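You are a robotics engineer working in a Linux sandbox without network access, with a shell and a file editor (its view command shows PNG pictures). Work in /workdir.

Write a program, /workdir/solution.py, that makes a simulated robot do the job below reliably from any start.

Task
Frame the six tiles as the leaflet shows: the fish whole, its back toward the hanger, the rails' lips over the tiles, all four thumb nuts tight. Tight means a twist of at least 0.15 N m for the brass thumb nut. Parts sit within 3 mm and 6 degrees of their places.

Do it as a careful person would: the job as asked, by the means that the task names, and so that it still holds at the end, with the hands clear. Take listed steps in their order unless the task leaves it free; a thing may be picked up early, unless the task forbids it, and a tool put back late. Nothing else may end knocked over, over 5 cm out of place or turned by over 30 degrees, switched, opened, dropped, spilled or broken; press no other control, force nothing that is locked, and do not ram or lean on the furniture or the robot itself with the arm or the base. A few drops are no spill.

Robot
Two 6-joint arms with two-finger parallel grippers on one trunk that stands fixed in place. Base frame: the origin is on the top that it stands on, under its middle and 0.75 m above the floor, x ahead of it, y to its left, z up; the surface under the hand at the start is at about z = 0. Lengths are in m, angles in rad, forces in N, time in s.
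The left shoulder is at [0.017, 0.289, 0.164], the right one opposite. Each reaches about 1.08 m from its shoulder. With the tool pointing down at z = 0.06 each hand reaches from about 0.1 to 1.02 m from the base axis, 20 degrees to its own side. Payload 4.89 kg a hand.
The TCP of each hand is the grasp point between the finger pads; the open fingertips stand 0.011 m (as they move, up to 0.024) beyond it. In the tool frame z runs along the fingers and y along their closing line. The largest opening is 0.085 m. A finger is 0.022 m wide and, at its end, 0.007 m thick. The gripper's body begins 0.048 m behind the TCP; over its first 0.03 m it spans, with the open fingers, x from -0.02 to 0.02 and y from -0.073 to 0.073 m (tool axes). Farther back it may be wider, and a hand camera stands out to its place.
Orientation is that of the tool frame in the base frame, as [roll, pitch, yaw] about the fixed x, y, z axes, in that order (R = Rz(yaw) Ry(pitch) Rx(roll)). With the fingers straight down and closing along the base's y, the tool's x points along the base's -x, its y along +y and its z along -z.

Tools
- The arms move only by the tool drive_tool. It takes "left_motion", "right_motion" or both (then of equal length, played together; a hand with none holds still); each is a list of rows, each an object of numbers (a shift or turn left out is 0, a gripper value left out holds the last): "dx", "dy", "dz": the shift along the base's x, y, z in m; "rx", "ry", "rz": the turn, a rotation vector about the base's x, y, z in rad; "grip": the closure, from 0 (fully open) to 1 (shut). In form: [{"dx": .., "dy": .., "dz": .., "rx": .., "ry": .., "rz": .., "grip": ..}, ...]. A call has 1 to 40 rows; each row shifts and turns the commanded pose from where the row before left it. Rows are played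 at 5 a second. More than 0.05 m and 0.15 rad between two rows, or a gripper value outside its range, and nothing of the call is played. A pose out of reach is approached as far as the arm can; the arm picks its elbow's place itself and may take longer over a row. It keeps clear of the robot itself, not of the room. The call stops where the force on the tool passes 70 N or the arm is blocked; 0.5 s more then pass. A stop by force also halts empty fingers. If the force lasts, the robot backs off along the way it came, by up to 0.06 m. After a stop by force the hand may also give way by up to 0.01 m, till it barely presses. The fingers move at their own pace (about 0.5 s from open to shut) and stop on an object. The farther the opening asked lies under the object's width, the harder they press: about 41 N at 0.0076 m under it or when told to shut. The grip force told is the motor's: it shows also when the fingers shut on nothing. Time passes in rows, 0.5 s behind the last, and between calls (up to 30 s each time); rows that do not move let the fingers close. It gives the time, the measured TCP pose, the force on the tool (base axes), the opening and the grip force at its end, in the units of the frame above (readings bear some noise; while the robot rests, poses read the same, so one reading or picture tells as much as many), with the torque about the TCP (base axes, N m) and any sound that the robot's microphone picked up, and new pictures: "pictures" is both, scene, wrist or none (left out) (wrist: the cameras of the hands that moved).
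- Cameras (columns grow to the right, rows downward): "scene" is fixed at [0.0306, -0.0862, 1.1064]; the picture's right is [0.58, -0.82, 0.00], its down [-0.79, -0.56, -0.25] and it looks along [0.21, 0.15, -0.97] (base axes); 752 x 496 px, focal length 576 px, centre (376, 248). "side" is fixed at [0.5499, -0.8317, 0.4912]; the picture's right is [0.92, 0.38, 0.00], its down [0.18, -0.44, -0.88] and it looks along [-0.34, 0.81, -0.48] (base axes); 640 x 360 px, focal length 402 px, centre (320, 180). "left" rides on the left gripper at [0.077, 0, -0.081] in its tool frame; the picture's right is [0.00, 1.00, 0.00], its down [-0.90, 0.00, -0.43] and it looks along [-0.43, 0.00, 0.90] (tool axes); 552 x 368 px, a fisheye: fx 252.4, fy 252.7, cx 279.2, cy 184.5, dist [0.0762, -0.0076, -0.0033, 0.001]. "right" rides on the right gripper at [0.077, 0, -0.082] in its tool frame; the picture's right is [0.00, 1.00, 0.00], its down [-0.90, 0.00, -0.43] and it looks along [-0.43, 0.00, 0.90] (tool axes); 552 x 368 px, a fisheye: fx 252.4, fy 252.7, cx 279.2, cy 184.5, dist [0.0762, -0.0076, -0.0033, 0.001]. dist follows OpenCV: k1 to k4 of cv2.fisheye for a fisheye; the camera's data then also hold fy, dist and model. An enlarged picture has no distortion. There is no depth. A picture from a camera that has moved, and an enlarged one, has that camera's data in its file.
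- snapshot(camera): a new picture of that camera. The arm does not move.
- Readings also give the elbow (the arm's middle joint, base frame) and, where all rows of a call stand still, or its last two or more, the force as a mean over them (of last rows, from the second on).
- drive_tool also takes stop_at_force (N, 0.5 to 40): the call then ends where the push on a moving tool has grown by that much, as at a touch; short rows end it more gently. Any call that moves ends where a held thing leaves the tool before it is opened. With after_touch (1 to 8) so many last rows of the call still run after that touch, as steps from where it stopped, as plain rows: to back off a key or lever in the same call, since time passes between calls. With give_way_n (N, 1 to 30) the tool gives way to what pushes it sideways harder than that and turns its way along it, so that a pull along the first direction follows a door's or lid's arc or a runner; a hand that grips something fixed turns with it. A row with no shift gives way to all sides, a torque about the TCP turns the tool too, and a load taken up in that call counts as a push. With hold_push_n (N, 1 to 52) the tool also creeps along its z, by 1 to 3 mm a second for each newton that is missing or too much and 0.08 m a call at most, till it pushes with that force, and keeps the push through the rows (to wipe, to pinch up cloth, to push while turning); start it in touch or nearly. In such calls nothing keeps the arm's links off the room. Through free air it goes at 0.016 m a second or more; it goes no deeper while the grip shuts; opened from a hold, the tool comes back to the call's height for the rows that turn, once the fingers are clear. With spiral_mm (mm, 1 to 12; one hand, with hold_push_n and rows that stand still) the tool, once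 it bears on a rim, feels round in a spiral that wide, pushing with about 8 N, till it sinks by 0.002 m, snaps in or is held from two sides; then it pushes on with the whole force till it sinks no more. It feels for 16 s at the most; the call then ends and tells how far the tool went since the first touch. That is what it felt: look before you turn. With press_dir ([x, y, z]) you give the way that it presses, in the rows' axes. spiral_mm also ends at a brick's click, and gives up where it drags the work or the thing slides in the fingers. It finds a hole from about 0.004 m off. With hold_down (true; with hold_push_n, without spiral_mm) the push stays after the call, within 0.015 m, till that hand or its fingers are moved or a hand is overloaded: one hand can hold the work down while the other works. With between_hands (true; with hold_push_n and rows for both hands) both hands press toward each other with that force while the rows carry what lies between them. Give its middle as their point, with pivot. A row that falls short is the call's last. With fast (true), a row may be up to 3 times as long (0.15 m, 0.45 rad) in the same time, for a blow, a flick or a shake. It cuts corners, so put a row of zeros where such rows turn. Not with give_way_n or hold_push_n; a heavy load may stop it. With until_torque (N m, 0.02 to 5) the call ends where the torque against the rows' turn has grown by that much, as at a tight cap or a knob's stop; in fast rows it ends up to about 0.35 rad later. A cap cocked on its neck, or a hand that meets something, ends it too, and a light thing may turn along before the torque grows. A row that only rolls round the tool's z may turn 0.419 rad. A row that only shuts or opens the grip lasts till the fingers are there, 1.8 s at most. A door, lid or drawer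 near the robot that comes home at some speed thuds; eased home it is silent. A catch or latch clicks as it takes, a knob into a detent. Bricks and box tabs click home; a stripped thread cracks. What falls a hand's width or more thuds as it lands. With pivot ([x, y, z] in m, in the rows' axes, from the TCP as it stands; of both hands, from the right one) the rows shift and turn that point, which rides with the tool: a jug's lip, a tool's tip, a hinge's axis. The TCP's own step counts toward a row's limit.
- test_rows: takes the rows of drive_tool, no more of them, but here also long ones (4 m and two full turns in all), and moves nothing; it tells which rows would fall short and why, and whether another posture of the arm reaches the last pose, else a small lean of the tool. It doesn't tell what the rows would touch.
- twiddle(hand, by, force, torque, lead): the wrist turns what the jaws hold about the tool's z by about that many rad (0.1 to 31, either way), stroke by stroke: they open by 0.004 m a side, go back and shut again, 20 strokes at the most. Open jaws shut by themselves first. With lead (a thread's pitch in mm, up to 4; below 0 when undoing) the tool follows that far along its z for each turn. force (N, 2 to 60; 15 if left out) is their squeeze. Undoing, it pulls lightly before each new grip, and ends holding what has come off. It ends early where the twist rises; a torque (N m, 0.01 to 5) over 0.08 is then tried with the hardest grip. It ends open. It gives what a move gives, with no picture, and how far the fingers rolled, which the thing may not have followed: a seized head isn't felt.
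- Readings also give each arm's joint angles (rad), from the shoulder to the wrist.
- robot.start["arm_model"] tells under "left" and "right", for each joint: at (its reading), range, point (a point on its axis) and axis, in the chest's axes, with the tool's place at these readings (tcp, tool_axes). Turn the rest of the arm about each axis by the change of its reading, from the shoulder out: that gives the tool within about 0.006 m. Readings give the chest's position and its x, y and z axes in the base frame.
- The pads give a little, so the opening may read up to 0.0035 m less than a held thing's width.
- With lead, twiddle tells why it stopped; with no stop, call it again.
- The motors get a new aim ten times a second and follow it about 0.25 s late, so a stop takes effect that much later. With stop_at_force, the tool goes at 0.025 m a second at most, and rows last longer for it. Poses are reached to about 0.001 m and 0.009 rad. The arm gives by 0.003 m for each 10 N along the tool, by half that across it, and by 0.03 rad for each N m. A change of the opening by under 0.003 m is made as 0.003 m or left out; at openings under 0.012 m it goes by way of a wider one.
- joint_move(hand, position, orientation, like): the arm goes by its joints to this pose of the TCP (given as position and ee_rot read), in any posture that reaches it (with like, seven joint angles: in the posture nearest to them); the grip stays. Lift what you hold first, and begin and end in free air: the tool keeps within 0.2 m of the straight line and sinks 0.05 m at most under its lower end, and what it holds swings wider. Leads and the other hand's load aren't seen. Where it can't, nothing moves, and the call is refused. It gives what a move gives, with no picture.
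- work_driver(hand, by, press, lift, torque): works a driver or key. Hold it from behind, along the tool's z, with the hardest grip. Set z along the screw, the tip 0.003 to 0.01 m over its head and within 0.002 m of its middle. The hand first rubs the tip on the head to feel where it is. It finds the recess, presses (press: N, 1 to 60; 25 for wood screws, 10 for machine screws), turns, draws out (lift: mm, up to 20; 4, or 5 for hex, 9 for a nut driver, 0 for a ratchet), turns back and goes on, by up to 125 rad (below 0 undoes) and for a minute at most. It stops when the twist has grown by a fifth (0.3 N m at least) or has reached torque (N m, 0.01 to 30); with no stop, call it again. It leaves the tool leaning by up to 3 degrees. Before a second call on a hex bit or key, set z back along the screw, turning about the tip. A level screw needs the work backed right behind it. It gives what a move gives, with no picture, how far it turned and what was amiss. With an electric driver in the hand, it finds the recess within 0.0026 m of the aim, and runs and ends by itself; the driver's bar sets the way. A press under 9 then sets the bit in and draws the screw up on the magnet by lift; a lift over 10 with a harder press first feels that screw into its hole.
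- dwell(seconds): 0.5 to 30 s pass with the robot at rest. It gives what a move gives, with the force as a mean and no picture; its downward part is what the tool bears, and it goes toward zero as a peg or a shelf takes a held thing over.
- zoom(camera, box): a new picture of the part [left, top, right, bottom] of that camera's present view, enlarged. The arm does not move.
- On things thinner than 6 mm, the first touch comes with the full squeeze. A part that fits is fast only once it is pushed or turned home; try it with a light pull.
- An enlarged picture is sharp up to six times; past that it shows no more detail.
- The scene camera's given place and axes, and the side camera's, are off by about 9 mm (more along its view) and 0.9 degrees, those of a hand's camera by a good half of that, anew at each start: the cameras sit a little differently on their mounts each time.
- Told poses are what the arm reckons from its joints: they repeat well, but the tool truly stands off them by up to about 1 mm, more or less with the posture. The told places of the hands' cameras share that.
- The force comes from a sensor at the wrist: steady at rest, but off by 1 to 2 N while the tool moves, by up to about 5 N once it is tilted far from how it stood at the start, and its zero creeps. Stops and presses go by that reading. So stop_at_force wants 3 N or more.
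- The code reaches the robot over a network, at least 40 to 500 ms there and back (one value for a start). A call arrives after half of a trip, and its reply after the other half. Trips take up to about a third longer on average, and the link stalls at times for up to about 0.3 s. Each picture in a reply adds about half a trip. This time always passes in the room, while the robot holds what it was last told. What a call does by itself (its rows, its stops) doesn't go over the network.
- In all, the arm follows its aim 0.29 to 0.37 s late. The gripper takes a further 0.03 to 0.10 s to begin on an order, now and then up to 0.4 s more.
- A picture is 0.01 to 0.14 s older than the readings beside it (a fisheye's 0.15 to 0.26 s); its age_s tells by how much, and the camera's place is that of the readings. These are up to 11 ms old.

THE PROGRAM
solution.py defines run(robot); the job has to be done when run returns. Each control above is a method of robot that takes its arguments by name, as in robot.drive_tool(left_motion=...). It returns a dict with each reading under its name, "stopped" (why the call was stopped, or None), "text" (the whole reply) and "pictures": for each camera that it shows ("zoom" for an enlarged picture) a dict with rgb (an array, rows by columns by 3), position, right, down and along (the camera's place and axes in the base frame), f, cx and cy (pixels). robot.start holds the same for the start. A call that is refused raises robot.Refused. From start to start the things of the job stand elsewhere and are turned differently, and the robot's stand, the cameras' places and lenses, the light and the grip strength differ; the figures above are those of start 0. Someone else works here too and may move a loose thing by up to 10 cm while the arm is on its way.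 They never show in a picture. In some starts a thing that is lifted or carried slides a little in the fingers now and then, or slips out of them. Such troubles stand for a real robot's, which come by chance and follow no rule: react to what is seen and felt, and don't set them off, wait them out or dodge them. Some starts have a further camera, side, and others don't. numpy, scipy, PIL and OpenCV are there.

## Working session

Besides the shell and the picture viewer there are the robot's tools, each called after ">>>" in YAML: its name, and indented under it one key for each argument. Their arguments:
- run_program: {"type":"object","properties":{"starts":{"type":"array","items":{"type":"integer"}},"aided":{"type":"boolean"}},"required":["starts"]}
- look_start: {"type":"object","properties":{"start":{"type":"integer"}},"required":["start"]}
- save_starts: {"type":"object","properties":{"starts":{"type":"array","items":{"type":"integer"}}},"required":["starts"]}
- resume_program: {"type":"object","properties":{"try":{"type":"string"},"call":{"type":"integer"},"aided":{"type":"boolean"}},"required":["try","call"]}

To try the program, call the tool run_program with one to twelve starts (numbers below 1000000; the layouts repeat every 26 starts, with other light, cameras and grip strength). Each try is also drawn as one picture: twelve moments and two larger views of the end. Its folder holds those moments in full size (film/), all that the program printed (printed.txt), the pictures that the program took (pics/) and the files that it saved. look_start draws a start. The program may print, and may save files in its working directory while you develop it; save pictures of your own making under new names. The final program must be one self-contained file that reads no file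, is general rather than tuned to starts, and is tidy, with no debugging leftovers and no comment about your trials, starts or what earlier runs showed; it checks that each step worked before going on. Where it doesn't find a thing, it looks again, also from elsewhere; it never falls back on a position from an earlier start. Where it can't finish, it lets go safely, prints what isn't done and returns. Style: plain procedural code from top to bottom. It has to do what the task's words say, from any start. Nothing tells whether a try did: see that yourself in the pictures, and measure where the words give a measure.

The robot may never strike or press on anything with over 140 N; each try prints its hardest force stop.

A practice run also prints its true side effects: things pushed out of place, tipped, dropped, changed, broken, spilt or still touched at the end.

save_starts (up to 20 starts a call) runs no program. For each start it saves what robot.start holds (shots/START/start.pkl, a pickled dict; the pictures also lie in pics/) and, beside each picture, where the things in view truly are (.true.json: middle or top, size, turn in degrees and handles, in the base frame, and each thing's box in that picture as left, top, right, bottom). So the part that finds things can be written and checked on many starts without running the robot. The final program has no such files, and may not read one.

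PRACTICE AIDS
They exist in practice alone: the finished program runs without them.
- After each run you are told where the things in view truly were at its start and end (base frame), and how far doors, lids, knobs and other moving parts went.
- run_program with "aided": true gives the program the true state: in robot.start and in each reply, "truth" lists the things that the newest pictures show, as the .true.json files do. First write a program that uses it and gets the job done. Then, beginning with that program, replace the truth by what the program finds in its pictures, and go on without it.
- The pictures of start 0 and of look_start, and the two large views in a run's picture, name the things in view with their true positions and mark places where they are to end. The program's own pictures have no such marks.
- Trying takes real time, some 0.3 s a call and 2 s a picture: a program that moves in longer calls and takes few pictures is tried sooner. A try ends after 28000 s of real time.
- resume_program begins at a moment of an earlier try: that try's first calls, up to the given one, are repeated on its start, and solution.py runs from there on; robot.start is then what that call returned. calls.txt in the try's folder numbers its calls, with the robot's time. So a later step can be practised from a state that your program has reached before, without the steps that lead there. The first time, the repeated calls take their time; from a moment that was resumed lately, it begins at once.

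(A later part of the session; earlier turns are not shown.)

```bash
cd /workdir && cat src/40_motion.py src/50_plan.py
```

```text
# ---------------------------------------------------------------- moving
# A hand's frame has z up the fingers, y along the closing line and the camera on its -x side.
# A spot is (x, y, z, yaw, lean): the TCP, the hand's turn as the wrist is wound, and its lean about the closing line.

def call(name, **arguments):
    reply = getattr(cell["robot"], name)(**arguments)
    cell["moving"] = name == "drive_tool"
    if "left_position" in reply:
        cell["reading"] = reply
    return reply


def hand_pose(hand):
    pose = np.eye(4)
    pose[:3, :3] = Rotation.from_euler("xyz", cell["reading"][hand + "_ee_rot"]).as_matrix() @ TOOL_TO_HAND
    pose[:3, 3] = cell["reading"][hand + "_position"]
    return pose


def pose_of(spot):
    return pose_at(*spot[:4]) @ small_move([0, 0, 0, 0, spot[4], 0])


def spot_for(pose, near_yaw):
    return np.array([*pose[:3, 3], near_yaw + wrapped(yaw_of(pose) - near_yaw), -np.arcsin(pose[2, 0])])


def spot_of(hand):
    joints = cell["reading"][hand + "_joint angles"]
    return spot_for(hand_pose(hand), INWARD[hand] * (joints[0] - joints[6]))


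def at_height(spot, z):
    """The spot drawn back or pushed on along the fingers to this height."""
    along = pose_of(spot)[:3, 2]
    return spot + [*along * (z - spot[2]) / along[2], 0, 0]


def gap_of(hand):
    return cell["reading"][hand + "_finger_gap"]


def closure(gap):
    return float(np.clip(1 - gap / FULL_GAP, 0, 1))


def on_grid(step):
    """The arm's aim moves in whole steps, so a move made of whole steps ends nearest to where it should."""
    return np.round(np.asarray(step) / AIM_STEP) * AIM_STEP


def turn_between(start, end):
    return Rotation.from_matrix(end[:3, :3] @ start[:3, :3].T).as_rotvec()


def row_of(shift, turn):
    return dict(zip(("dx", "dy", "dz", "rx", "ry", "rz"), map(float, [*shift, *turn])))


def rows_along(start, spots, pace=0.045, turn_pace=0.14):
    rows, here = [], np.array(start, float)
    for spot in spots:
        step = on_grid(spot - here)
        count = int(np.ceil(max(np.linalg.norm(step[:3]) / pace, np.linalg.norm(step[3:]) / turn_pace)))
        for _ in range(count):
            rows.append(row_of(step[:3] / count, turn_between(pose_of(here), pose_of(here + step / count))))
            here += step / count
    return rows


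def play(hand, rows, **options):
    """Plays any number of rows. Gives the reason if they were stopped."""
    for first in range(0, len(rows), 40):
        reply = call("drive_tool", **{hand + "_motion": rows[first:first + 40]}, **options)
        if reply["stopped"]:
            return reply["stopped"]
    return None


def move(hand, *spots, gap=None, pace=0.045, **options):
    rows = rows_along(spot_of(hand), spots, pace) or [{}]
    if gap is not None:
        rows[0]["grip"] = closure(gap)
    return play(hand, rows, **options)


def set_gap(hand, gap):
    play(hand, [{"grip": closure(gap)}])


def settle(hand, spot):
    """Brings the hand as near to the spot as its steps allow, and takes out any sideways lean."""
    for _ in range(3):
        miss = np.r_[spot[:3] - spot_of(hand)[:3], turn_between(hand_pose(hand), pose_of(spot))]
        grid = AIM_STEP[[0, 1, 2, 3, 3, 3]]
        if (np.abs(miss / grid) < [0.6, 0.6, 0.8, 0.8, 0.8, 0.6]).all():
            return
        miss = np.round(miss / grid) * grid
        count = int(np.ceil(max(np.linalg.norm(miss[:3]) / 0.015, np.linalg.norm(miss[3:]) / 0.1)))
        if play(hand, [row_of(miss[:3] / count, miss[3:] / count)] * count):
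            return


# ---------------------------------------------------------------- looking

def framing(camera, points):
    """The box around these points in the camera's present picture."""
    lens = dict(cell["lens"][camera])
    if camera in HANDS:
        lens["pose"] = hand_pose(camera) @ cell["mount"][camera]
    lens["pose"] = lens["pose"] @ cell["correction"][camera]
    uv = project(lens, points)
    size = np.array(lens["rgb"].shape[1::-1])
    low = np.clip(uv.min(axis=0) - 4, 0, size - 30)
    high = np.clip(uv.max(axis=0) + 4, low + 30, size)
    return [int(n) for n in (*low, *high)]


def view_from(camera, picture):
    if camera not in HANDS:
        return make_view(picture, cell["correction"][camera])
    hand = camera_pose(picture) @ inv(cell["mount"][camera])
    view = make_view(picture, cell["correction"][camera], [(hand, gripper_shape(gap_of(camera)))])
    view["hand"] = hand
    return view


def look(camera, points=None):
    """A new view, once the arms are at rest: enlarged on these points, or else the whole picture."""
    if cell["moving"]:
        call("dwell", seconds=0.5)
    if points is None:
        return view_from(camera, call("snapshot", camera=camera)["pictures"][camera])
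    return view_from(camera, call("zoom", camera=camera, box=framing(camera, points))["pictures"]["zoom"])


def begin(robot):
    cell.clear()
    cell.update(robot=robot, reading=robot.start, lens={}, mount={}, correction={}, hands=[], parts=[], board=None,
                leaflet=None, moving=False, steps=leaflet_steps())
    for camera, picture in robot.start["pictures"].items():
        cell["lens"][camera] = make_view(picture, np.eye(4))
        cell["correction"][camera] = np.eye(4)
    for hand in HANDS:
        cell["mount"][hand] = inv(hand_pose(hand)) @ cell["lens"][hand]["pose"]

# ---------------------------------------------------------------- keeping clear
# Arms, pole and loads are stood in for by balls: rows of (x, y, z, radius). A load is a shape and its pose in the hand.

def other(hand):
    return HANDS[1 - HANDS.index(hand)]


def chain(a, b, radius, count):
    """Balls along the line from a to b, which may hold many lines."""
    centres = a[..., None, :] + np.linspace(0, 1, count)[:, None] * (b - a)[..., None, :]
    return np.concatenate([centres, np.full((*centres.shape[:-1], 1), radius)], axis=-1)


def up_the_hand(yaw, lean):
    return np.stack([np.cos(yaw) * np.sin(lean), np.sin(yaw) * np.sin(lean), np.cos(lean)], axis=-1)


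def polar_of(hand, spots):
    """Spots as (the arm's heading, the wrist's distance from the arm's base, its height, its roll, the lean)."""
    wrist = spots[..., :3] + HAND_LENGTH * up_the_hand(spots[..., 3], spots[..., 4])
    offset = wrist[..., :2] - ARM_BASE[hand]
    distance = np.maximum(np.linalg.norm(offset, axis=-1), WRIST_ASIDE + MM)
    heading = wrapped(np.arctan2(offset[..., 1], offset[..., 0]) - INWARD[hand] * np.arcsin(WRIST_ASIDE / distance))
    return np.stack([heading, distance, wrist[..., 2], spots[..., 3] - heading, spots[..., 4]], axis=-1)


def spots_from_polar(hand, polar):
    heading, distance, z, roll, lean = np.moveaxis(np.asarray(polar, float), -1, 0)
    bearing = heading + INWARD[hand] * np.arcsin(WRIST_ASIDE / distance)
    x, y = ARM_BASE[hand]
    wrist = np.stack([x + distance * np.cos(bearing), y + distance * np.sin(bearing), z], axis=-1)
    tcp = wrist - HAND_LENGTH * up_the_hand(roll + heading, lean)
    return np.concatenate([tcp, np.stack([roll + heading, lean], axis=-1)], axis=-1)


def arm_balls(hand, spots):
    """For each spot the balls of the arm's trunk end (base to elbow) and wrist end, and whether all are in reach."""
    heading, distance, z, roll, lean = polar_of(hand, spots).T
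    ahead = np.stack([np.cos(heading), np.sin(heading), 0 * z], axis=1)
    aside = INWARD[hand] * np.stack([-np.sin(heading), np.cos(heading), 0 * z], axis=1)
    up = np.array([0, 0, 1.0])
    tip = np.arctan(np.tan(lean) * np.cos(roll))
    link = np.cos(tip)[:, None] * ahead - np.sin(tip)[:, None] * up
    out, rise = np.sqrt(distance ** 2 - WRIST_ASIDE ** 2) - 0.1 * np.cos(tip), z + 0.1 * np.sin(tip) - 0.164
    span = np.hypot(out, rise)
    slope = np.arctan2(out, rise) - np.arccos(np.clip((0.425 ** 2 + span ** 2 - 0.392 ** 2) / (0.85 * span), -1, 1))
    hub = np.array([*ARM_BASE[hand], 0.164]) + 0 * ahead
    elbow = hub + 0.425 * (np.sin(slope)[:, None] * ahead + np.cos(slope)[:, None] * up)
    wrist = hub + out[:, None] * ahead + rise[:, None] * up
    trunk_end = [chain(hub - 0.15 * up, hub - 0.13 * up, 0.074, 2), chain(hub - 0.09 * up, hub + 0.015 * up, 0.062, 4),
                 chain(hub + 0.05 * aside, hub + 0.165 * aside, 0.065, 4),
                 chain(hub + 0.138 * aside, elbow + 0.138 * aside, 0.055, 11),
                 chain(elbow + 0.01 * aside, elbow + 0.15 * aside, 0.06, 4)]
    wrist_end = [chain(elbow + 0.007 * aside, wrist + 0.007 * aside, 0.043, 12),
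                 chain(wrist - 0.015 * aside, wrist + WRIST_ASIDE * aside, 0.043, 5),
                 chain(wrist + WRIST_ASIDE * aside - 0.025 * link, wrist + WRIST_ASIDE * aside + 0.1 * link, 0.043, 5)]
    reached = (abs(heading) < 2.9) & (abs(roll) < WRIST_RANGE) & (span > 0.16) & (span < 0.795) & (distance > 0.22)
    return np.concatenate(trunk_end, axis=1), np.concatenate(wrist_end, axis=1), bool(reached.all())


def hand_balls(spots, gap, load=None):
    """For each spot the balls of the gripper, its camera and the load."""
    half, tip = gap / MM / 2, -fingertip_drop(gap) / MM
    balls = [(0, 0, z, 42) for z in (90, 120, 150, 180, 210, 240, 270)]
    balls += [(-80, 0, 97, 22), (-84, 0, 117, 22), (-55, 0, 120, 14), (49, 0, 85, 19), (49, 0, 115, 19)]
    for side in (-1, 1):
        balls += [(x, side * (half + 3.5), tip + 3.5, 3.5) for x in (-8, 0, 8)]
        balls += [(x, side * (half + 5), tip + 12, 5.5) for x in (-6, 6)]
        balls += [(x, side * (half + 8), tip + 23, 8.5) for x in (-4, 4)]
        balls += [(0, side * (half + 9), tip + 36, 14), (0, side * (half * 0.8 + 22), 32, 18),
                  (0, side * (half * 0.3 + 42), 60, 21)]
    balls = np.array(balls, float) * MM
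    if load is not None:
        (left, front, _), (right, back, top) = load[0]["outline"]
        radius, middle = 1.2 * top / 2 + 2 * MM, top / 2
        lines = [chain(np.array([left + middle, y, middle]), np.array([right - middle, y, middle]), radius,
                       1 + int((right - left) / 0.022)) for y in (front + middle, back - middle)]
        balls = np.vstack([balls] + [np.c_[moved(load[1], line[:, :3]), line[:, 3]] for line in lines])
    centres = spots[:, None, :3] + balls[:, :3] @ Rotation.from_euler("ZY", spots[:, 3:]).inv().as_matrix()
    return np.concatenate([centres, np.broadcast_to(balls[:, 3:], (*centres.shape[:2], 1))], axis=-1)


def whole_arm(hand, spot):
    return np.concatenate([*arm_balls(hand, spot[None])[:2], hand_balls(spot[None], FULL_GAP)], axis=1)[0]


def arm_post(hand):
    """The balls of an arm that stay where they are however it turns."""
    return whole_arm(hand, np.array([0.4, 0, 0.2, 0, 0]))[:6]


def between(balls, others):
    """The least gap between two sets of balls."""
    balls = balls.reshape(-1, 4)
    return float((cdist(balls[:, :3], others[:, :3]) - balls[:, 3:] - others[:, 3]).min())


def from_things(balls, things):
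    """The least gap between balls and things, given as (pose, shape) pairs."""
    balls = balls.reshape(-1, 4)
    return min([1.0] + [float((from_box(moved(inv(pose), balls[:, :3]), box) - balls[:, 3]).min())
                        for pose, shape in things for box in shape["bulk"]])


def from_leaflet(balls):
    """The least gap to the leaflet's stand, a wedge under the sloping sheet, and to the wall behind it."""
    if cell["leaflet"] is None:
        return 1.0
    balls = balls.reshape(-1, 4)
    x, y, z = moved(inv(cell["leaflet"]), balls[:, :3]).T
    width, depth, height = LEAFLET
    beyond = np.stack([np.abs(x) - width / 2, (z * depth - y * height) / np.hypot(depth, height)])
    beyond[1] = np.maximum(beyond[1], z - height)
    wedge = np.linalg.norm(np.maximum(beyond, 0), axis=0) + np.minimum(beyond.max(axis=0), 0)
    wall = cell["leaflet"][0, 3] + WALL_BEHIND_LEAFLET - balls[:, 0]
    return float((np.minimum(wedge, wall) - balls[:, 3]).min())


def from_outskirts(balls):
    """The least gap to the space over the bench's far corners and ends, where other people's things stand."""
    return float(min((from_box(balls[..., :3], box) - balls[..., 3]).min() for box in OUTSKIRTS))


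def clearance(hand, spots, gap, load=None, idle=None, travelling=False):
    """How far the arm keeps from the room, the robot itself and the idle arm at its spot; below 0 if it can't."""
    spots = np.atleast_2d(spots)
    trunk_end, wrist_end, reached = arm_balls(hand, spots)
    if not reached:
        return -1.0
    gripper = hand_balls(spots, gap, load)
    arm = np.concatenate([trunk_end, wrist_end, gripper], axis=1)
    own = np.linalg.norm(gripper[:, :, None, :3] - trunk_end[:, None, :, :3], axis=-1)
    return float(min((own - gripper[:, :, None, 3] - trunk_end[:, None, :, 3]).min(), between(arm, POLE),
                     from_leaflet(arm), from_outskirts(gripper) + 0.015 if travelling else 1.0,
                     between(arm, arm_post(other(hand)) if idle is None else whole_arm(other(hand), idle))))


def aloft(spot, gap, load=None):
    """The spot drawn back to the lowest height at which the hand may travel there."""
    for z in TRAVEL_HEIGHTS:
        raised = at_height(spot, max(z, spot[2]))
        if from_outskirts(hand_balls(raised[None], gap, load)) > 0:
            break
    return raised


def leg(hand, start, end, swung):
    """Closely spaced spots from start to end, in a straight line or swung round the arm's base."""
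    a, b = (polar_of(hand, start), polar_of(hand, end)) if swung else (start, end)
    length = np.linalg.norm((b - a)[:3] * ([max(a[1], b[1]), 1, 1] if swung else 1))
    count = int(np.ceil(max(length / 0.04, np.linalg.norm((end - start)[3:]) / 0.125, 1)))
    line = a + np.linspace(0, 1, count + 1)[1:, None] * (b - a)
    return spots_from_polar(hand, line) if swung else line


def find_path(hand, start, goal, gap, load=None, idle=None):
    """Spots that lead from start to goal with room to spare, or None. A cramped start is left the roomiest way."""
    def room(spots):
        return clearance(hand, spots, gap, load, idle, travelling=True)

    if room(goal) < 0:
        return None
    generator = np.random.default_rng(0)
    routes = [[goal]] + [[via, goal] for via in parking_spots(hand)[:3] if load is None]
    routes += [[np.array([*goal[:2], start[2], *goal[3:]]), goal], [np.array([*start[:2], goal[2], *start[3:]]), goal]]
    for _ in range(120):
        vias = []
        for share in np.sort(generator.uniform(-0.2, 1.2, generator.integers(1, 3))):
            via = start + np.clip(share + [0, 0, 0, *generator.normal(0, 0.5, 2)], 0, 1) * (goal - start)
            via[:2] += generator.normal(0, 0.1, 2)
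            via[2] = generator.choice([via[2], via[2] + 0.04, max(start[2], goal[2]), via[2] + 0.12 * (load is None)])
            vias.append(via)
        routes.append(vias + [goal])
    routes.sort(key=lambda route: np.linalg.norm(np.diff([start, *route], axis=0) * [1, 1, 2, 0.2, 0.2], axis=1).sum())
    least = min(room(start), room(goal))
    for need in (min(0.02, least - 0.002), min(0.006, least - 0.003)):
        for route, swung in product(routes, (False, True)):
            path = np.vstack([leg(hand, a, b, swung) for a, b in zip([start, *route], route)])
            if path[:, 2].min() < min(start[2], goal[2]) - 0.003:
                continue
            if room(path[::-4]) >= need and room(path) >= need and room(path[min(2, len(path) - 1):]) >= 0:
                return path
    return None


def path_to(hand, goal, gap, load, idle):
    """A clear path from where the hand is, which first lifts it to the travel height, or None."""
    widest = max(gap, gap_of(hand))
    lifted = aloft(spot_of(hand), widest, load)
    path = find_path(hand, lifted, goal, widest, load, idle)
    return None if path is None else [lifted, *path]


def follow(hand, path, gap=None):
    """Takes the hand along a path, and tells whether it got to the end."""
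    if path is None or move(hand, *path, gap=gap):
        return False
    if 0.003 < np.abs((spot_of(hand) - path[-1]) * SPOT_SCALE).max() < 0.04:
        move(hand, path[-1])
    return bool(np.abs((spot_of(hand) - path[-1]) * SPOT_SCALE).max() < 0.004)


def parking_spots(hand):
    """Spots where an idle arm may wait, turned outward by these angles, the handiest first."""
    return [spots_from_polar(hand, [-INWARD[hand] * np.radians(angle), distance, PARKING_HEIGHT + HAND_LENGTH, 0, 0])
            for angle, distance in ((65, 0.36), (100, 0.36), (30, 0.33), (130, 0.33), (160, 0.3), (-30, 0.3))]


def park(hand, spot):
    if np.allclose(spot_of(hand), spot, atol=0.01):
        return True
    return follow(hand, path_to(hand, spot, 0, None, spot_of(other(hand))))


def idle_places(hand, spots, gap, load=None):
    """Where the other arm may wait while this one is at these spots: its present spot first, if that will do."""
    places = [spot_of(other(hand))] + parking_spots(other(hand))
    rooms = [min(clearance(hand, spots, gap, load, place), 0.04) for place in places]
    return [places[number] for number in np.argsort(-np.round(rooms, 3), kind="stable") if rooms[number] > 0.001]


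def travel(hand, goal, gap, load=None, later=()):
    """Takes the hand to the goal, and tells whether it got there. An empty hand takes on the gap on its way.

    The other arm is first moved to where it leaves room, for the spots that come later as well if it can.
    """
    places = idle_places(hand, np.array([goal, *later]), gap, load) or idle_places(hand, goal[None], gap, load)
    for place in places[:3]:
        path = path_to(hand, goal, gap, load, place)
        if path is None:
            continue
        if park(other(hand), place):
            return follow(hand, path, None if load else gap)
        if load is None and park(hand, parking_spots(hand)[0]) and park(other(hand), place):
            return follow(hand, path_to(hand, goal, gap, None, place), gap)
    return False


def windings(hand, pose):
    """The spots for this pose of the hand, one for each way the wrist can be wound."""
    spots = [spot_for(pose, yaw_of(pose) + turns * 2 * np.pi) for turns in (-1, 0, 1)]
    return [spot for spot in spots if abs(polar_of(hand, spot)[3]) < WRIST_RANGE]
```

```bash
cd /workdir && cat src/55_calibrate.py src/60_survey.py src/70_choose.py
```

```text
# ---------------------------------------------------------------- getting bearings

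def board_points(margin):
    return outline_corners(SHAPES["board"], cell["board"], margin)


def area_round(pose, reach):
    return pose[:2, 3] + [[-reach], [reach]]


def scene_views():
    """The scene camera's views with the arms parked in one way after another, as each way hides other things."""
    for number in (2, 1, 0, 3, 4):
        for hand in HANDS + HANDS[:1]:
            park(hand, parking_spots(hand)[number])
        yield look("scene")


def overview():
    """The board and the leaflet as the scene camera sees them; None for one that it doesn't find."""
    board = leaflet = None
    for view in scene_views():
        board = find_board(view, BENCH, 0.65) if board is None else board
        leaflet = find_leaflet(view) if leaflet is None else leaflet
        if board is not None and leaflet is not None:
            return levelled(fit_flat(view, "board", board)[0], 0), leaflet
    return board, leaflet


def viewing_spot(hand, number):
    """One of nine spots over the board, high and low and all round, if it leaves the arm ample room."""
    over = np.array([*cell["board"][:2, 3], (0.19, 0.11)[number % 2], 0, 0])
    over[3] = polar_of(hand, over)[0] + np.radians(37.5) * (number - 4)
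    side = (0.055, 0.055, -0.055, -0.055)[number % 4]
    offsets = [(-0.03, side), (0.02, side), (-0.03, -side), (0.02, -side), (0, 0), (0.05, 0)]
    spots = [np.array([*moved(pose_of(over), [x, y, 0]), *over[3:]]) for x, y in offsets]
    return next((spot for spot in spots if clearance(hand, spot, FULL_GAP) > 0.02), None)


def sight_board(view):
    """The board's pose in the frame of a camera that is not yet calibrated, or None."""
    pose = find_board(view, area_round(cell["board"], 0.25), 0.4)
    if pose is None:
        return None
    for reach in (8 * MM, 3 * MM):
        pose, share = fit_pose([view], SHAPES["board"], pose, [0.01] * 3 + [0.02] * 3, reach, 0.03, WIDE_REACHES)
    return inv(view["pose"]) @ pose if share > 0.55 else None


def solve_mount(cameras, sightings):
    """The camera's correction and the board's x, y and yaw that agree best with these sightings."""
    corners = [(x, y, 0.02) for x, y in STUDS]

    def misses(x):
        gaps = [moved(camera @ small_move(x) @ sighting, corners) - moved(pose_at(x[6], x[7], 0, x[8]), corners)
                for camera, sighting in zip(cameras, sightings)]
        return np.concatenate([np.ravel(gaps), 0.1 * x[:6]])

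    guess = cameras[-1] @ sightings[-1]
    return least_squares(misses, [0] * 6 + [*guess[:2, 3], yaw_of(guess)], loss="cauchy", f_scale=2 * MM).x


def calibrate_hand(hand):
    """Finds how the hand's camera sits on its mount, and where the board lies, from views all round."""
    views, cameras, sightings = [], [], []
    for number in range(9):
        spot = viewing_spot(hand, number)
        if spot is None or not travel(hand, spot, FULL_GAP):
            continue
        view = look(hand, board_points(0.025 if views else 0.06))
        sighting = sight_board(view)
        if sighting is None:
            continue
        views.append(view)
        cameras.append(view["pose"] @ inv(cell["correction"][hand]))
        sightings.append(sighting)
        rough = solve_mount(cameras, sightings)
        cell["correction"][hand], cell["board"] = small_move(rough), pose_at(rough[6], rough[7], 0, rough[8])
    if len(views) < 5:
        return False
    for view, camera in zip(views, cameras):
        view["pose"] = camera @ cell["correction"][hand]

    def place(x, view):
        return view["pose"] @ inv(small_move(x)) @ inv(view["pose"]) @ cell["board"] @ pose_at(x[6], x[7], 0, x[8])

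    x, share = fit_edges(views, SHAPES["board"], place, [0.005] * 3 + [0.01] * 6)
    cell["correction"][hand] = cell["correction"][hand] @ small_move(x)
    cell["board"] = cell["board"] @ pose_at(x[6], x[7], 0, x[8])
    note("calibrated", hand, len(views), share)
    return share > 0.55


def get_bearings():
    """Finds the board and the leaflet and calibrates the cameras on the board. Tells whether a hand can work."""
    for hand in HANDS:
        start = spot_of(hand)
        move(hand, np.array([min(start[0], DRAWN_BACK), *start[1:]]))
    for _ in range(3):
        board, leaflet = overview()
        if board is None:
            continue
        cell["board"], cell["leaflet"] = board, None if leaflet is None else pose_at(-SCENE_ERROR) @ leaflet
        cell["hands"] += [hand for hand in HANDS if hand not in cell["hands"] and calibrate_hand(hand)]
        if len(cell["hands"]) == 2 and apart(cell["board"], board) < 2 * SCENE_ERROR:
            break
    if not cell["hands"] or board is None:
        return False
    shift, camera = cell["board"] @ inv(same_way_round(board)), cell["lens"]["scene"]["pose"]
    cell["correction"]["scene"] = inv(camera) @ shift @ camera
    cell["leaflet"] = None if leaflet is None else shift @ leaflet
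    return True

# ---------------------------------------------------------------- keeping track of the loose parts
# A part is a dict of its kind, colour and pose, and the distance from which it was seen.

def footprint(kind, pose, margin=0.0):
    """Balls along a part that lies at this pose, as wide as it is and a margin wider."""
    (left, front, _), (right, back, _) = SHAPES[kind]["outline"]
    radius = (back - front) / 2
    ends = moved(pose, [(left + radius, front + radius, 0), (right - radius, front + radius, 0)])
    return chain(*ends, radius + margin, 1 + int((right - left) / 0.02))


def solids(parts):
    return [(part["pose"], SHAPES[part["kind"]]) for part in parts]


def find_parts(view):
    """The parts that a view shows lying on the bench."""
    plan = from_above(view, BENCH, 12 * MM)
    if plan is None:
        return []
    field, eye, found = edge_field(*plan[1:]), view["pose"][:3, 3], []
    for kind, (least_score, least_likeness) in CERTAINTY.items():
        for score, pose in best_matches(plan[0], field, outline_stencils(kind), 8, 0.02):
            taken = solids(found) + [(cell["board"], SHAPES["board"])]
            if score < least_score or from_things(footprint(kind, pose, -6 * MM), taken) < 0:
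                continue
            if from_leaflet(chain(pose[:3, 3], eye, 0, 40)) < 0:
                continue
            likeness, colour, pose = read_part(view, kind, pose)
            if likeness > least_likeness:
                found.append({"kind": kind, "colour": colour, "pose": levelled(pose, 0),
                              "range": np.linalg.norm(pose[:3, 3] - eye)})
    return found


def alike(a, b):
    return a["kind"] == b["kind"] and a["colour"] == b["colour"]


def forget(part):
    cell["parts"] = [known for known in cell["parts"] if known is not part]


def take_stock(view):
    """Brings the list of parts up to date with a view. Gives those of them that it shows."""
    shown = []
    for part in find_parts(view):
        same = next((known for known in cell["parts"] if alike(known, part) and apart(known["pose"], part["pose"]) < 0.015), part)
        if same["range"] > 0.7 * part["range"]:
            same.update(part)
        cell["parts"] = [known for known in cell["parts"] if not (part["colour"] and alike(known, part))
                         and from_things(footprint(part["kind"], part["pose"], -6 * MM), solids([known])) > 0] + [same]
        shown.append(same)
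    return shown


def hand_views(near):
    """The hands' views of the bench from their lookouts, those nearest to a place first if one is given."""
    lookouts = [(hand, x, -INWARD[hand] * y, -INWARD[hand] * yaw) for group in (LOOKOUTS[:5], LOOKOUTS[5:])
                for hand in cell["hands"][::-1] for x, y, yaw in group]
    if near is not None:
        lookouts.sort(key=lambda lookout: apart(pose_at(*lookout[1:3]), near))
    for hand, x, y, yaw in lookouts:
        spots = [spot for turn in (0, 0.4, -0.4, 0.8, -0.8) for spot in windings(hand, pose_at(x, y, LOOKOUT_HEIGHT, yaw + turn))
                 if clearance(hand, spot, FULL_GAP, travelling=True) > 0.02]
        if spots and travel(hand, spots[0], FULL_GAP):
            yield look(hand)


def search(found, near=None):
    """Looks over the bench, from one place after another, until found() says so. Tells whether it did."""
    for views in (hand_views(near), scene_views()):
        for view in views:
            take_stock(view)
            if found():
                return True
    return False


def kit_complete():
    return all(sum(part["kind"] == kind for part in cell["parts"]) >= count for kind, count in KIT.items())

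# ---------------------------------------------------------------- choosing hand and grip
# A part and a slot are dicts of kind, colour and pose; a slot's pose is in the board's frame.

def slot_of(name, kind, pose, colour=None):
    return {"name": name, "kind": kind, "colour": colour, "pose": pose, "filled": False}


def leaflet_steps():
    """The slots in the leaflet's order, in groups whose order within is free."""
    tiles = [[slot_of(f"{colour} tile", "tile", pose_at(column * TILE_PITCH, row * TILE_PITCH / 2, BOARD_TOP), colour)]
             for colour, (column, row) in TILE_PLACES.items()]
    x, y = STUDS[0]
    short = [slot_of(f"short rail at the {end}", "short rail", pose_at(side * x, 0, BOARD_TOP, side * np.pi / 2))
             for side, end in ((1, "tail"), (-1, "head"))]
    long = [slot_of(f"long rail at the {edge}", "long rail", pose_at(0, side * y, BOARD_TOP, (side > 0) * np.pi))
            for side, edge in ((1, "back"), (-1, "belly"))]
    nuts = [slot_of(f"thumb nut {number + 1}", "nut", pose_at(*stud, FRAME_TOP)) for number, stud in enumerate(STUDS)]
    return tiles + [short, long, nuts]


def fitted(but=None):
    """The parts that sit on the board, as (pose, shape) pairs."""
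    return [(cell["board"] @ slot["pose"], SHAPES[slot["kind"]])
            for step in cell["steps"] for slot in step if slot["filled"] and slot is not but]


def things(but=None):
    loose = [(part["pose"], SHAPES[part["kind"]]) for part in cell["parts"] if part is not but]
    return loose + [(cell["board"], SHAPES["board"])] + fitted(but)


def grips(kind, lean=0.0, low=False):
    """The hand's poses on a part of this kind; with low, as far down it as the bench allows."""
    side, width, tip, turns = GRIPS[kind]
    if low or lean:
        tip = 2.5 * MM + 11 * MM * abs(np.sin(lean))
    hand = pose_of([-14 * MM * np.sin(lean), 0, tip, 0, lean]) @ pose_at(z=fingertip_drop(width))
    return [pose_at(0, side, 0, 2 * np.pi * turn / turns) @ hand for turn in range(turns)]


def open_gap(kind):
    return GRIPS[kind][1] + GRIP_PLAY


def ease(hand, kind, grip, spots, others):
    """How roomy it is to come down to these spots and grip or let go there: 1 if amply, below 0 if not at all."""
    gap, load = open_gap(kind), (SHAPES[kind], inv(grip))
    way = np.vstack([np.linspace(spot, aloft(spot, gap, load), 3) for spot in spots])
    arm = clearance(hand, way, gap, load)
    if arm <= 0:
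        return -1.0
    gripper = hand_balls(way, gap)
    over_bench = (gripper[..., 2] - gripper[..., 3])[gripper[..., 3] > 0.01].min()
    return min(1.0, arm / 0.015, from_things(gripper, others) / (5 * MM), over_bench / 0.012)


def picks(part, lean=0.0, low=False):
    """The ways to take a part: (ease, hand, the grip's number, the grip, the spot)."""
    found = [(ease(hand, part["kind"], grip, [spot], things(but=part)), hand, number, grip, spot)
             for hand in cell["hands"] for number, grip in enumerate(grips(part["kind"], lean, low))
             for spot in windings(hand, part["pose"] @ grip)]
    return [pick for pick in found if pick[0] > 0]


def stand_off(slot, grip):
    """Where a tile is set down, in its slot's frame: far enough out for a finger, if a neighbour is in its way."""
    if slot["kind"] != "tile":
        return np.eye(4)
    column, row = TILE_PLACES[slot["colour"]]
    laid = {TILE_PLACES[s["colour"]] for step in cell["steps"] for s in step if s["filled"] and s["kind"] == "tile"}
    if abs(grip[1, 1]) > 0.5:
        return pose_at(0, row * STAND_OFF * ((column, -row) in laid))
    if not laid & {(column - 1, row), (column + 1, row)}:
        return np.eye(4)
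    return pose_at(column * STAND_OFF, 0) if column else None


def puts(slot):
    """The ways to fill a slot: (ease, hand, the grip's number, the spot, the stroke a nut can be turned by, cost)."""
    found, kind = [], slot["kind"]
    for hand, (number, grip) in product(cell["hands"], enumerate(grips(kind))):
        offset = stand_off(slot, grip)
        for spot in [] if offset is None else windings(hand, cell["board"] @ slot["pose"] @ offset @ grip):
            for stroke in STROKES if kind == "nut" else [0.0]:
                sweep = np.linspace(spot, spot - [0, 0, 0, stroke, 0], 1 + int(stroke / 0.3))
                cost = 0.5 * offset[:2, 3].any() - 0.3 * stroke
                found.append((ease(hand, kind, grip, sweep, []), hand, number, spot, stroke, cost))
                if found[-1][0] >= 1:
                    break
    return [put for put in found if put[0] > 0]


def plans(parts, slots, ways_in=None):
    """The ways to bring one of the parts straight to one of the slots, best first."""
    ways_in = ways_in or [(slot, put) for slot in slots for put in puts(slot)]
    found = []
    for part in parts:
        for pick_ease, hand, number, grip, pick in picks(part):
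            for slot, (put_ease, put_hand, put_number, put, stroke, cost) in ways_in:
                if hand != put_hand or (number != put_number and slot["kind"] != "nut"):
                    continue
                effort = np.abs((put - pick) * SPOT_SCALE).sum() + np.abs((spot_of(hand) - pick) * SPOT_SCALE).sum()
                cost += 0.3 * effort + 4 * max(0, np.linalg.norm(pick[:2] - ARM_BASE[hand]) - 0.7)
                found.append({"part": part, "slot": slot, "hand": hand, "grip": grip, "pick": pick, "put": put,
                              "stroke": stroke, "ease": min(pick_ease, put_ease), "cost": cost})
    return sorted(found, key=lambda plan: plan["cost"] - 4 * plan["ease"])


def free_places(part):
    """Poses on the bench with ample room all round for this part, the nearest first."""
    places = [pose_at(x, y, 0, yaw_of(part["pose"]) + turn) for x in np.arange(0.14, 0.43, 0.03)
              for y in np.arange(-0.33, 0.34, 0.03) for turn in np.radians([0, 45, -45, 90, -90])]
    places.sort(key=lambda pose: apart(pose, part["pose"]) + 0.04 * abs(wrapped(yaw_of(inv(pose) @ part["pose"]))))
    low, high = SHAPES[part["kind"]]["outline"]
    line = chain(np.array([low[0] + high[1], 0, 0]), np.array([high[0] - high[1], 0, 0]), 1.3 * high[1], 6)
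    for pose in places:
        balls = np.c_[moved(pose, line[:, :3]), line[:, 3]]
        if from_things(balls, things(but=part)) > 0.025 and from_leaflet(balls) > 0.04:
            yield pose


def detours(parts, slots):
    """Ways to move a part that lies awkwardly to a free place, from which it can be taken upright; best first."""
    ways_in = [(slot, put) for slot in slots for put in puts(slot)]
    ways_out = [(part, lean, pick) for part in parts for lean in LEANS for pick in picks(part, lean, low=True)]
    ways_out.sort(key=lambda way: 0.5 * abs(way[1]) - way[2][0])
    enough = 0.95 * max([put[0] for _, put in ways_in], default=2)
    for part, _, (pick_ease, hand, _, grip, pick) in ways_out[:12]:
        for pose in islice(free_places(part), 150):
            put = spot_for(pose @ grip, pick[3])
            if ease(hand, part["kind"], grip, [put], things(but=part)) < 1:
                continue
            former, part["pose"] = part["pose"], pose
            onward = plans([part], slots, ways_in)
            part["pose"] = former
            if onward and onward[0]["ease"] >= enough:
                yield {"part": part, "slot": None, "hand": hand, "grip": grip, "pick": pick, "put": put, "ease": pick_ease}
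                break
```

```bash
cd /workdir && cat tmp/x3.py && cat tmp/x4.py && cat dev/log.py dev/truth.py dev/head.py dev/data.py dev/feas.py && ls runs
```

```text
import pickle
def truth_parts(robot):
    T=robot.start['truth']
    for t in T:
        p=pose_at(t['centre'][0],t['centre'][1],0,np.radians(t['yaw'])); n=t['name']
        if 'backboard' in n: cell['board']=p@pose_at(0,-.011)
        elif 'leaflet' in n: cell['leaflet']=p@pose_at(0,-.0965)
        elif 'picture tile' in n: cell['parts'].append(dict(kind='tile',colour=n.split()[0],pose=p))
        elif 'rail' in n: cell['parts'].append(dict(kind=n.split()[0]+' rail',colour=None,pose=p@pose_at(0,-.002)))
        elif 'nut' in n: cell['parts'].append(dict(kind='nut',colour=None,pose=p))
def sight_board(view):
    p,s=fit_pose([view],SHAPES['board'],cell['board'],[.01,.01,.01,.02,.02,.03],.014,.03)
    return p if s>.6 else None
def fmt(p): return np.round(p[:3,3]*1000,2).tolist()+np.round(np.degrees(Rotation.from_matrix(p[:3,:3]).as_rotvec()),2).tolist()
GR={'tile':(0,48,4.5),'short rail':(2.1,25.8,9.5),'long rail':(2.1,25.8,9.5),'nut':(0,24,5)}
D={}; placed=[]
def near(hand,pose):
    w=windings(hand,pose); return min(w,key=lambda s:abs(s[3]-spot_of(hand)[3]))
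def do(part,slot,yaws,tag):
    kind=part['kind']; sh=SHAPES[kind]; gy,w,tip=np.array(GR[kind])*MM; gap=w+.011
    opts=[]
    for hand in ('left',):
        for yaw in yaws:
            g=pose_at(0,gy,tip+fingertip_drop(w),np.radians(yaw))
            for a in windings(hand,part['pose']@g):
                for b in windings(hand,cell['board']@slot@g):
                    r=clearance(hand,np.array([a,b,at_height(a,.085),at_height(b,.085)]),gap)
                    opts.append((min(r,.04)-.002*abs(a[3]-b[3])-(kind=='nut')*.01*abs(polar_of(hand,b)[3])-.02*np.linalg.norm(a[:2]-ARM_BASE[hand]),hand,g,a,b))
    _,hand,g,a,b=max(opts,key=lambda o:o[0])
    assert make_room(hand,np.array([a,b,at_height(a,.085),at_height(b,.085)]),gap)
    assert travel(hand,at_height(a,.085),gap=.085)
    v=look(hand,outline_corners(sh,part['pose'],.012)); D[tag+'pre']=v
    p,s=fit_pose([v],sh,part['pose'],[.003,.003,.0007,.005,.005,.05 if kind!='nut' else 1e-4],.006,.05 if kind!='nut' else 0)
    pass#,fmt(inv(part['pose'])@p),round(s,2))
    a=near(hand,levelled(p,0)@g)
    move(hand,at_height(a,a[2]+.02),gap=gap); settle(hand,at_height(a,a[2]+.02))
    st=move(hand,a,stop_at_force=5); set_gap(hand,0)
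    held=inv(hand_pose(hand))@p
    pass#,st,gap_of(hand),cell['reading'][hand+'_finger_force'],cell['reading'][hand+'_ft_force'])
    assert travel(hand,at_height(b,.08),load=(sh,held))
    for zb in (None,{'tile':.027,'nut':.040}.get(kind,.040),0):
        hp=hand_pose(hand)
        v=look(hand,outline_corners(sh,hp@held,.005)); D[tag+'held%s'%zb]=v
        q,s=fit_pose([v],sh,hp@held,[.002,.001,.001,.02,.05,.02 if kind!='nut' else 1e-4]); h2=inv(hp)@q
        vb=look(hand,board_points(.005)); vb['blockers']+=[(q,sh)]+[(cell['board']@a_,b_) for a_,b_ in placed]; D[tag+'board%s'%zb]=vb
        B,sb=fit_pose([vb],SHAPES['board'],cell['board'],[.002,.002,.001,.003,.003,.02],.004,.02)
        if zb: print(tag,'held',fmt(inv(held)@h2),round(s,2),'board',fmt(inv(cell['board'])@B),round(sb,2))
        goal=near(hand,B@slot@inv(levelled(h2,h2[2,3])))
        if zb: print('   miss',np.round((goal-spot_of(hand))*[1000,1000,1000,57.3],2))
        if zb is None: settle(hand,goal+[0,0,{'tile':.027,'nut':.040}.get(kind,.040)-slot[2,3],0]); 
        elif zb: settle(hand,at_height(goal,spot_of(hand)[2])); break
    st=move(hand,shifted(hand,dz=goal[2]-spot_of(hand)[2]-.002),stop_at_force=4 if 'rail' not in kind else 10,pace=.004)
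    print('  down',bool(st),round((spot_of(hand)[2]-goal[2])*1000,2),cell['reading'][hand+'_ft_force'])
    D[tag+'down']=look(hand,outline_corners(sh,B@slot,.012))
    if kind=='nut':
        for i in range(3):
            r=call('twiddle',hand=hand,by=31,force=15,torque=.22,lead=1.0); print(r['text'][-160:].replace('\n',' | '),r[hand+'_moment'],r[hand+'_finger_gap']); print(spot_of(hand),goal)
            D[tag+'tw%d'%i]=look(hand,outline_corners(sh,B@slot,.03))
            if 'tight' in r['text'] or 'twist' in r['text']: break
    else: set_gap(hand,w+.005)
    move(hand,at_height(spot_of(hand),.085)); set_gap(hand,.085)
    vb=look(hand,board_points(.005)); placed.append((slot,sh)); bl=list(vb['blockers']); vb['blockers']+=[(cell['board']@a_,b_) for a_,b_ in placed]
    B,sb=fit_pose([vb],SHAPES['board'],cell['board'],[.002,.002,.001,.003,.003,.02],.004,.02)
    vb['blockers']=vb['blockers'][:-1]
    q,s=fit_pose([vb],sh,B@slot,[.002,.002,.002,.03,.03,.03 if kind!='nut' else 1e-4]); D[tag+'after']=vb
    print('  after',fmt(inv(B@slot)@q),round(s,2),'board',fmt(inv(cell['board'])@B),round(sb,2))
    cell['board']=levelled(B,0); cell['parts'][:]=[x for x in cell['parts'] if x is not part]
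def run(robot):
  try:
    begin(robot); truth_parts(robot)
    for h in HANDS: print('park',travel(h,parking_spots(h)[0]))
    D['scene']=look('scene')
    print(calibrate_hand('left'))
    P=lambda k,c=None:[p for p in cell['parts'] if p['kind']==k and p['colour']==c][0]
    for c,y in (('pink',(0,90,180,270)),('blue',(0,180)),('yellow',(0,180)),('purple',(90,270))):
        col,row=TILE_PLACES[c]; do(P('tile',c),pose_at(col*.051,row*.0255,.014),y,c)
    for s in (1,-1): do(P('short rail'),pose_at(s*.0871,0,.014,s*np.pi/2),(0,180),'short%d'%s)
    for s in (1,-1): do(P('long rail'),pose_at(0,s*.0616,.014,(s>0)*np.pi),(0,180),'long%d'%s)
    for i in range(2): do(P('nut'),pose_at(*STUDS[i],.029),range(0,360,30),'nut%d'%i)
  finally:
    for v in D.values(): v.pop('log',None)
    pickle.dump(D,open('D.pkl','wb'))
_look=look
def look(camera,points=None):
    v=_look(camera,points); D.append({**{k:x for k,x in v.items() if k!='log'},'camera':camera,'t':cell['reading']['clock']}); return v
_fp=find_parts
def find_parts(view):
    t=time.time(); r=_fp(view); note('view',len(D)-1,view['pose'][:3,3],[p['colour'] or p['kind'] for p in r],time.time()-t); return r
def run(robot):
  try:
    begin(robot); T=truth_list(robot.start['truth'])
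    ok=get_bearings(); note('bearings',ok,cell['hands'])
    ok=search(kit_complete); T+=truth_list(robot.snapshot(camera='scene')['truth'])
    E=[]
    for p in cell['parts']+[dict(kind='board',colour=None,pose=cell['board']),dict(kind='leaflet',colour=None,pose=cell['leaflet'])]:
        t=min([t for t in T if alike(t,p)] or [p],key=lambda t:apart(t['pose'],p['pose'])); e=(round(apart(t['pose'],p['pose'])*1000),round(np.degrees(yaw_of(inv(t['pose'])@p['pose'])))*(p['kind']!='nut'))
        if e[0]>3 or abs(e[1])>2: E.append((p['colour'] or p['kind'],e))
    print(ok,cell['hands'],len(cell['parts']),round(cell['reading']['clock']),E)
    if robot.start['left_position'][0]>0:
      for h,x,y,z,yaw,lean in (('left',.22,0,.09,np.pi,-.9),('left',.04,.2,.09,-np.pi/2,-.5),('right',.04,-.2,.09,np.pi/2,-.5),('left',.22,0,.2,np.pi,-.9)):
        for s in windings(h,pose_of([x,y,z,yaw,lean])):
            if clearance(h,s,FULL_GAP)>.02 and travel(h,s,FULL_GAP): look(h); D[-1]['tag']='pole'; break
        else: note('no pole view',h,x,y)
  finally: pickle.dump(D,open('D.pkl','wb'))
import pickle,time
D=[]; LOG=open('log.txt','w')
def fmt(a):
    if isinstance(a,np.ndarray) and a.shape==(4,4): return str(np.round(a[:3,3]*1000,1).tolist()+np.round(np.degrees(Rotation.from_matrix(a[:3,:3]).as_rotvec()),1).tolist())
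    if isinstance(a,np.ndarray): return str(np.round(a,3).tolist())
    if isinstance(a,float): return '%.3g'%a
    return str(a)
def note(*a): print('%4.0f'%cell['reading']['clock'],*map(fmt,a),file=LOG,flush=True)
def truth_list(T):
    out=[]
    for t in T:
        p=pose_at(t['centre'][0],t['centre'][1],0,np.radians(t['yaw'])); n=t['name']
        if 'backboard' in n: out.append(dict(kind='board',colour=None,pose=p@pose_at(0,-.011)))
        elif 'tile picture leaflet' in n: out.append(dict(kind='leaflet',colour=None,pose=p@pose_at(0,-.0965)))
        elif 'picture tile' in n: out.append(dict(kind='tile',colour=n.split()[0],pose=p))
        elif 'frame rail' in n: out.append(dict(kind=n.split()[0]+' rail',colour=None,pose=p@pose_at(0,-.002)))
        elif 'thumb nut' in n: out.append(dict(kind='nut',colour=None,pose=p))
    return out
import glob,pickle,sys
for f in sorted(glob.glob('/workdir/src/*.py')): exec(compile(open(f).read(),f,'exec'))
sys.path.insert(0,'/workdir/dev')
from tile import tile as montage
def ortho(view,pose,z,x0,x1,y0,y1,res):
    xs=np.arange(x0,x1,res)+res/2; ys=np.arange(y1,y0,-res)-res/2
    X,Y=np.meshgrid(xs,ys); P=np.stack([X,Y,0*X+z],-1)
    return sample(view['rgb'],project(view,moved(pose,P)))
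def overlay(view,shape,pose,k=1,img=None,col=(255,0,0)):
    im=cv2.resize(view['rgb'],None,fx=k,fy=k,interpolation=cv2.INTER_CUBIC) if img is None else img
    p,d,r=edge_samples(view,shape,pose)
    for u in project(view,moved(pose,p)): cv2.circle(im,tuple(int(a) for a in np.round(((u+.5)*k-.5)*16)),10,col,-1,cv2.LINE_AA,4)
    return im
def save(name,ims,cols=3,k=1): cv2.imwrite('/workdir/tmp/'+name+'.png',montage(ims,cols,k)[...,::-1])
import json,time
exec(open('/workdir/dev/truth.py').read())
def layout(n):
    T=[]
    for f in glob.glob(f'/workdir/shots/{n}/pics/*.true.json'):
        for t in truth_list(json.load(open(f))['things']):
            if not any(t['kind']==u['kind'] and apart(t['pose'],u['pose'])<.003 for u in T): T.append(t)
    if not any(t['kind']=='leaflet' for t in T): T.append(dict(kind='leaflet',colour=None,pose=pose_at(.49,.03,0,-np.pi/2),guess=1))
    return T
def fake_start(n):
    class R: start=pickle.load(open(f'/workdir/shots/{n}/start.pkl','rb'))
    begin(R); return R
exec(open('/workdir/dev/head.py').read())
FILES=[f for f in sorted(glob.glob('/workdir/runs/010_start*/D.pkl')+glob.glob('/workdir/runs/016_start*/D.pkl')) if '010_start4' not in f]
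def load(f):
    D=pickle.load(open(f,'rb'))
    return D
def lit(v):
    v['log']=np.log(v['rgb'].astype(np.float32)+25); return v
def name(f): return f.split('/')[-2]
exec(open('/workdir/dev/head.py').read())
for n in (map(int,sys.argv[1:]) if sys.argv[1:] else range(26)):
    fake_start(n); T=layout(n); t0=time.time()
    cell.update(steps=leaflet_steps(),hands=HANDS,leaflet=[t for t in T if t['kind']=='leaflet'][0]['pose'],board=[t for t in T if t['kind']=='board'][0]['pose'],parts=[t for t in T if t['kind'] in GRIPS])
    at={h:parking_spots(h)[0] for h in HANDS}; spot_of=lambda h:at[h]
    out=[len(cell['parts'])]
    def route(p):
        h=p['hand']; k=p['part']['kind']; g=open_gap(k); L=(SHAPES[k],inv(p['grip'])); a,b=aloft(p['pick'],g,L),aloft(p['put'],g,L)
        I=idle_places(h,np.array([p['pick'],a,b,p['put']]),g,L)
        if not I: return 'noidle'
        if find_path(other(h),at[other(h)],I[0],FULL_GAP,None,at[h]) is None: 
            at[h]=parking_spots(h)[0]
            if find_path(other(h),at[other(h)],I[0],FULL_GAP,None,at[h]) is None: return 'nopark'
        at[other(h)]=I[0]
        if find_path(h,at[h],a,g,None,I[0]) is None: return 'nopath1'
        if find_path(h,a,b,g,L,I[0]) is None: return 'nopath2'
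        at[h]=b
    for step in cell['steps']:
        for _ in step:
            S=[s for s in step if not s['filled']]; P=[p for p in cell['parts'] if p['kind']==S[0]['kind'] and p['colour']==S[0]['colour']]
            if not P: out.append('missing '+S[0]['name']); continue
            L=plans(P,S)
            if not L or L[0]['ease']<.5:
                d=next(detours(P,S),None)
                out.append(f"{S[0]['name']}: direct {L and round(L[0]['ease'],2)} detour {d and (d['hand'],round(d['ease'],2),round(np.degrees(d['pick'][4])),np.round(d['pick'][:2],2).tolist(),np.round(d['put'][:2],2).tolist(),route(d))}")
                if d and (not L or d['ease']>L[0]['ease']): d['part']['pose']=pose_of(d['put'])@inv(d['grip']); L=plans(P,S)
            if not L: out.append('FAIL'); continue
            p=L[0]; r=route(p)
            if r or p['ease']<.6 or (p['stroke'] and p['stroke']<1.5): out.append((p['slot']['name'],r,round(p['ease'],2),round(p['stroke'],1)))
            p['slot']['filled']=True; cell['parts'][:]=[x for x in cell['parts'] if x is not p['part']]
    print(n,round(time.time()-t0),out,flush=True)
003_start17
004_start17
005_start17
006_start17
007_start17
008_start17
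009_start17
010_start0
010_start1
010_start2
010_start3
010_start4
010_start5
010_start6
010_start7
010_start8
011_start17
012_start17
013_start17
014_start17
015_start17
016_start13
016_start15
016_start16
016_start18
016_start20
016_start4
016_start5
017_start15
017_start16
017_start8
```

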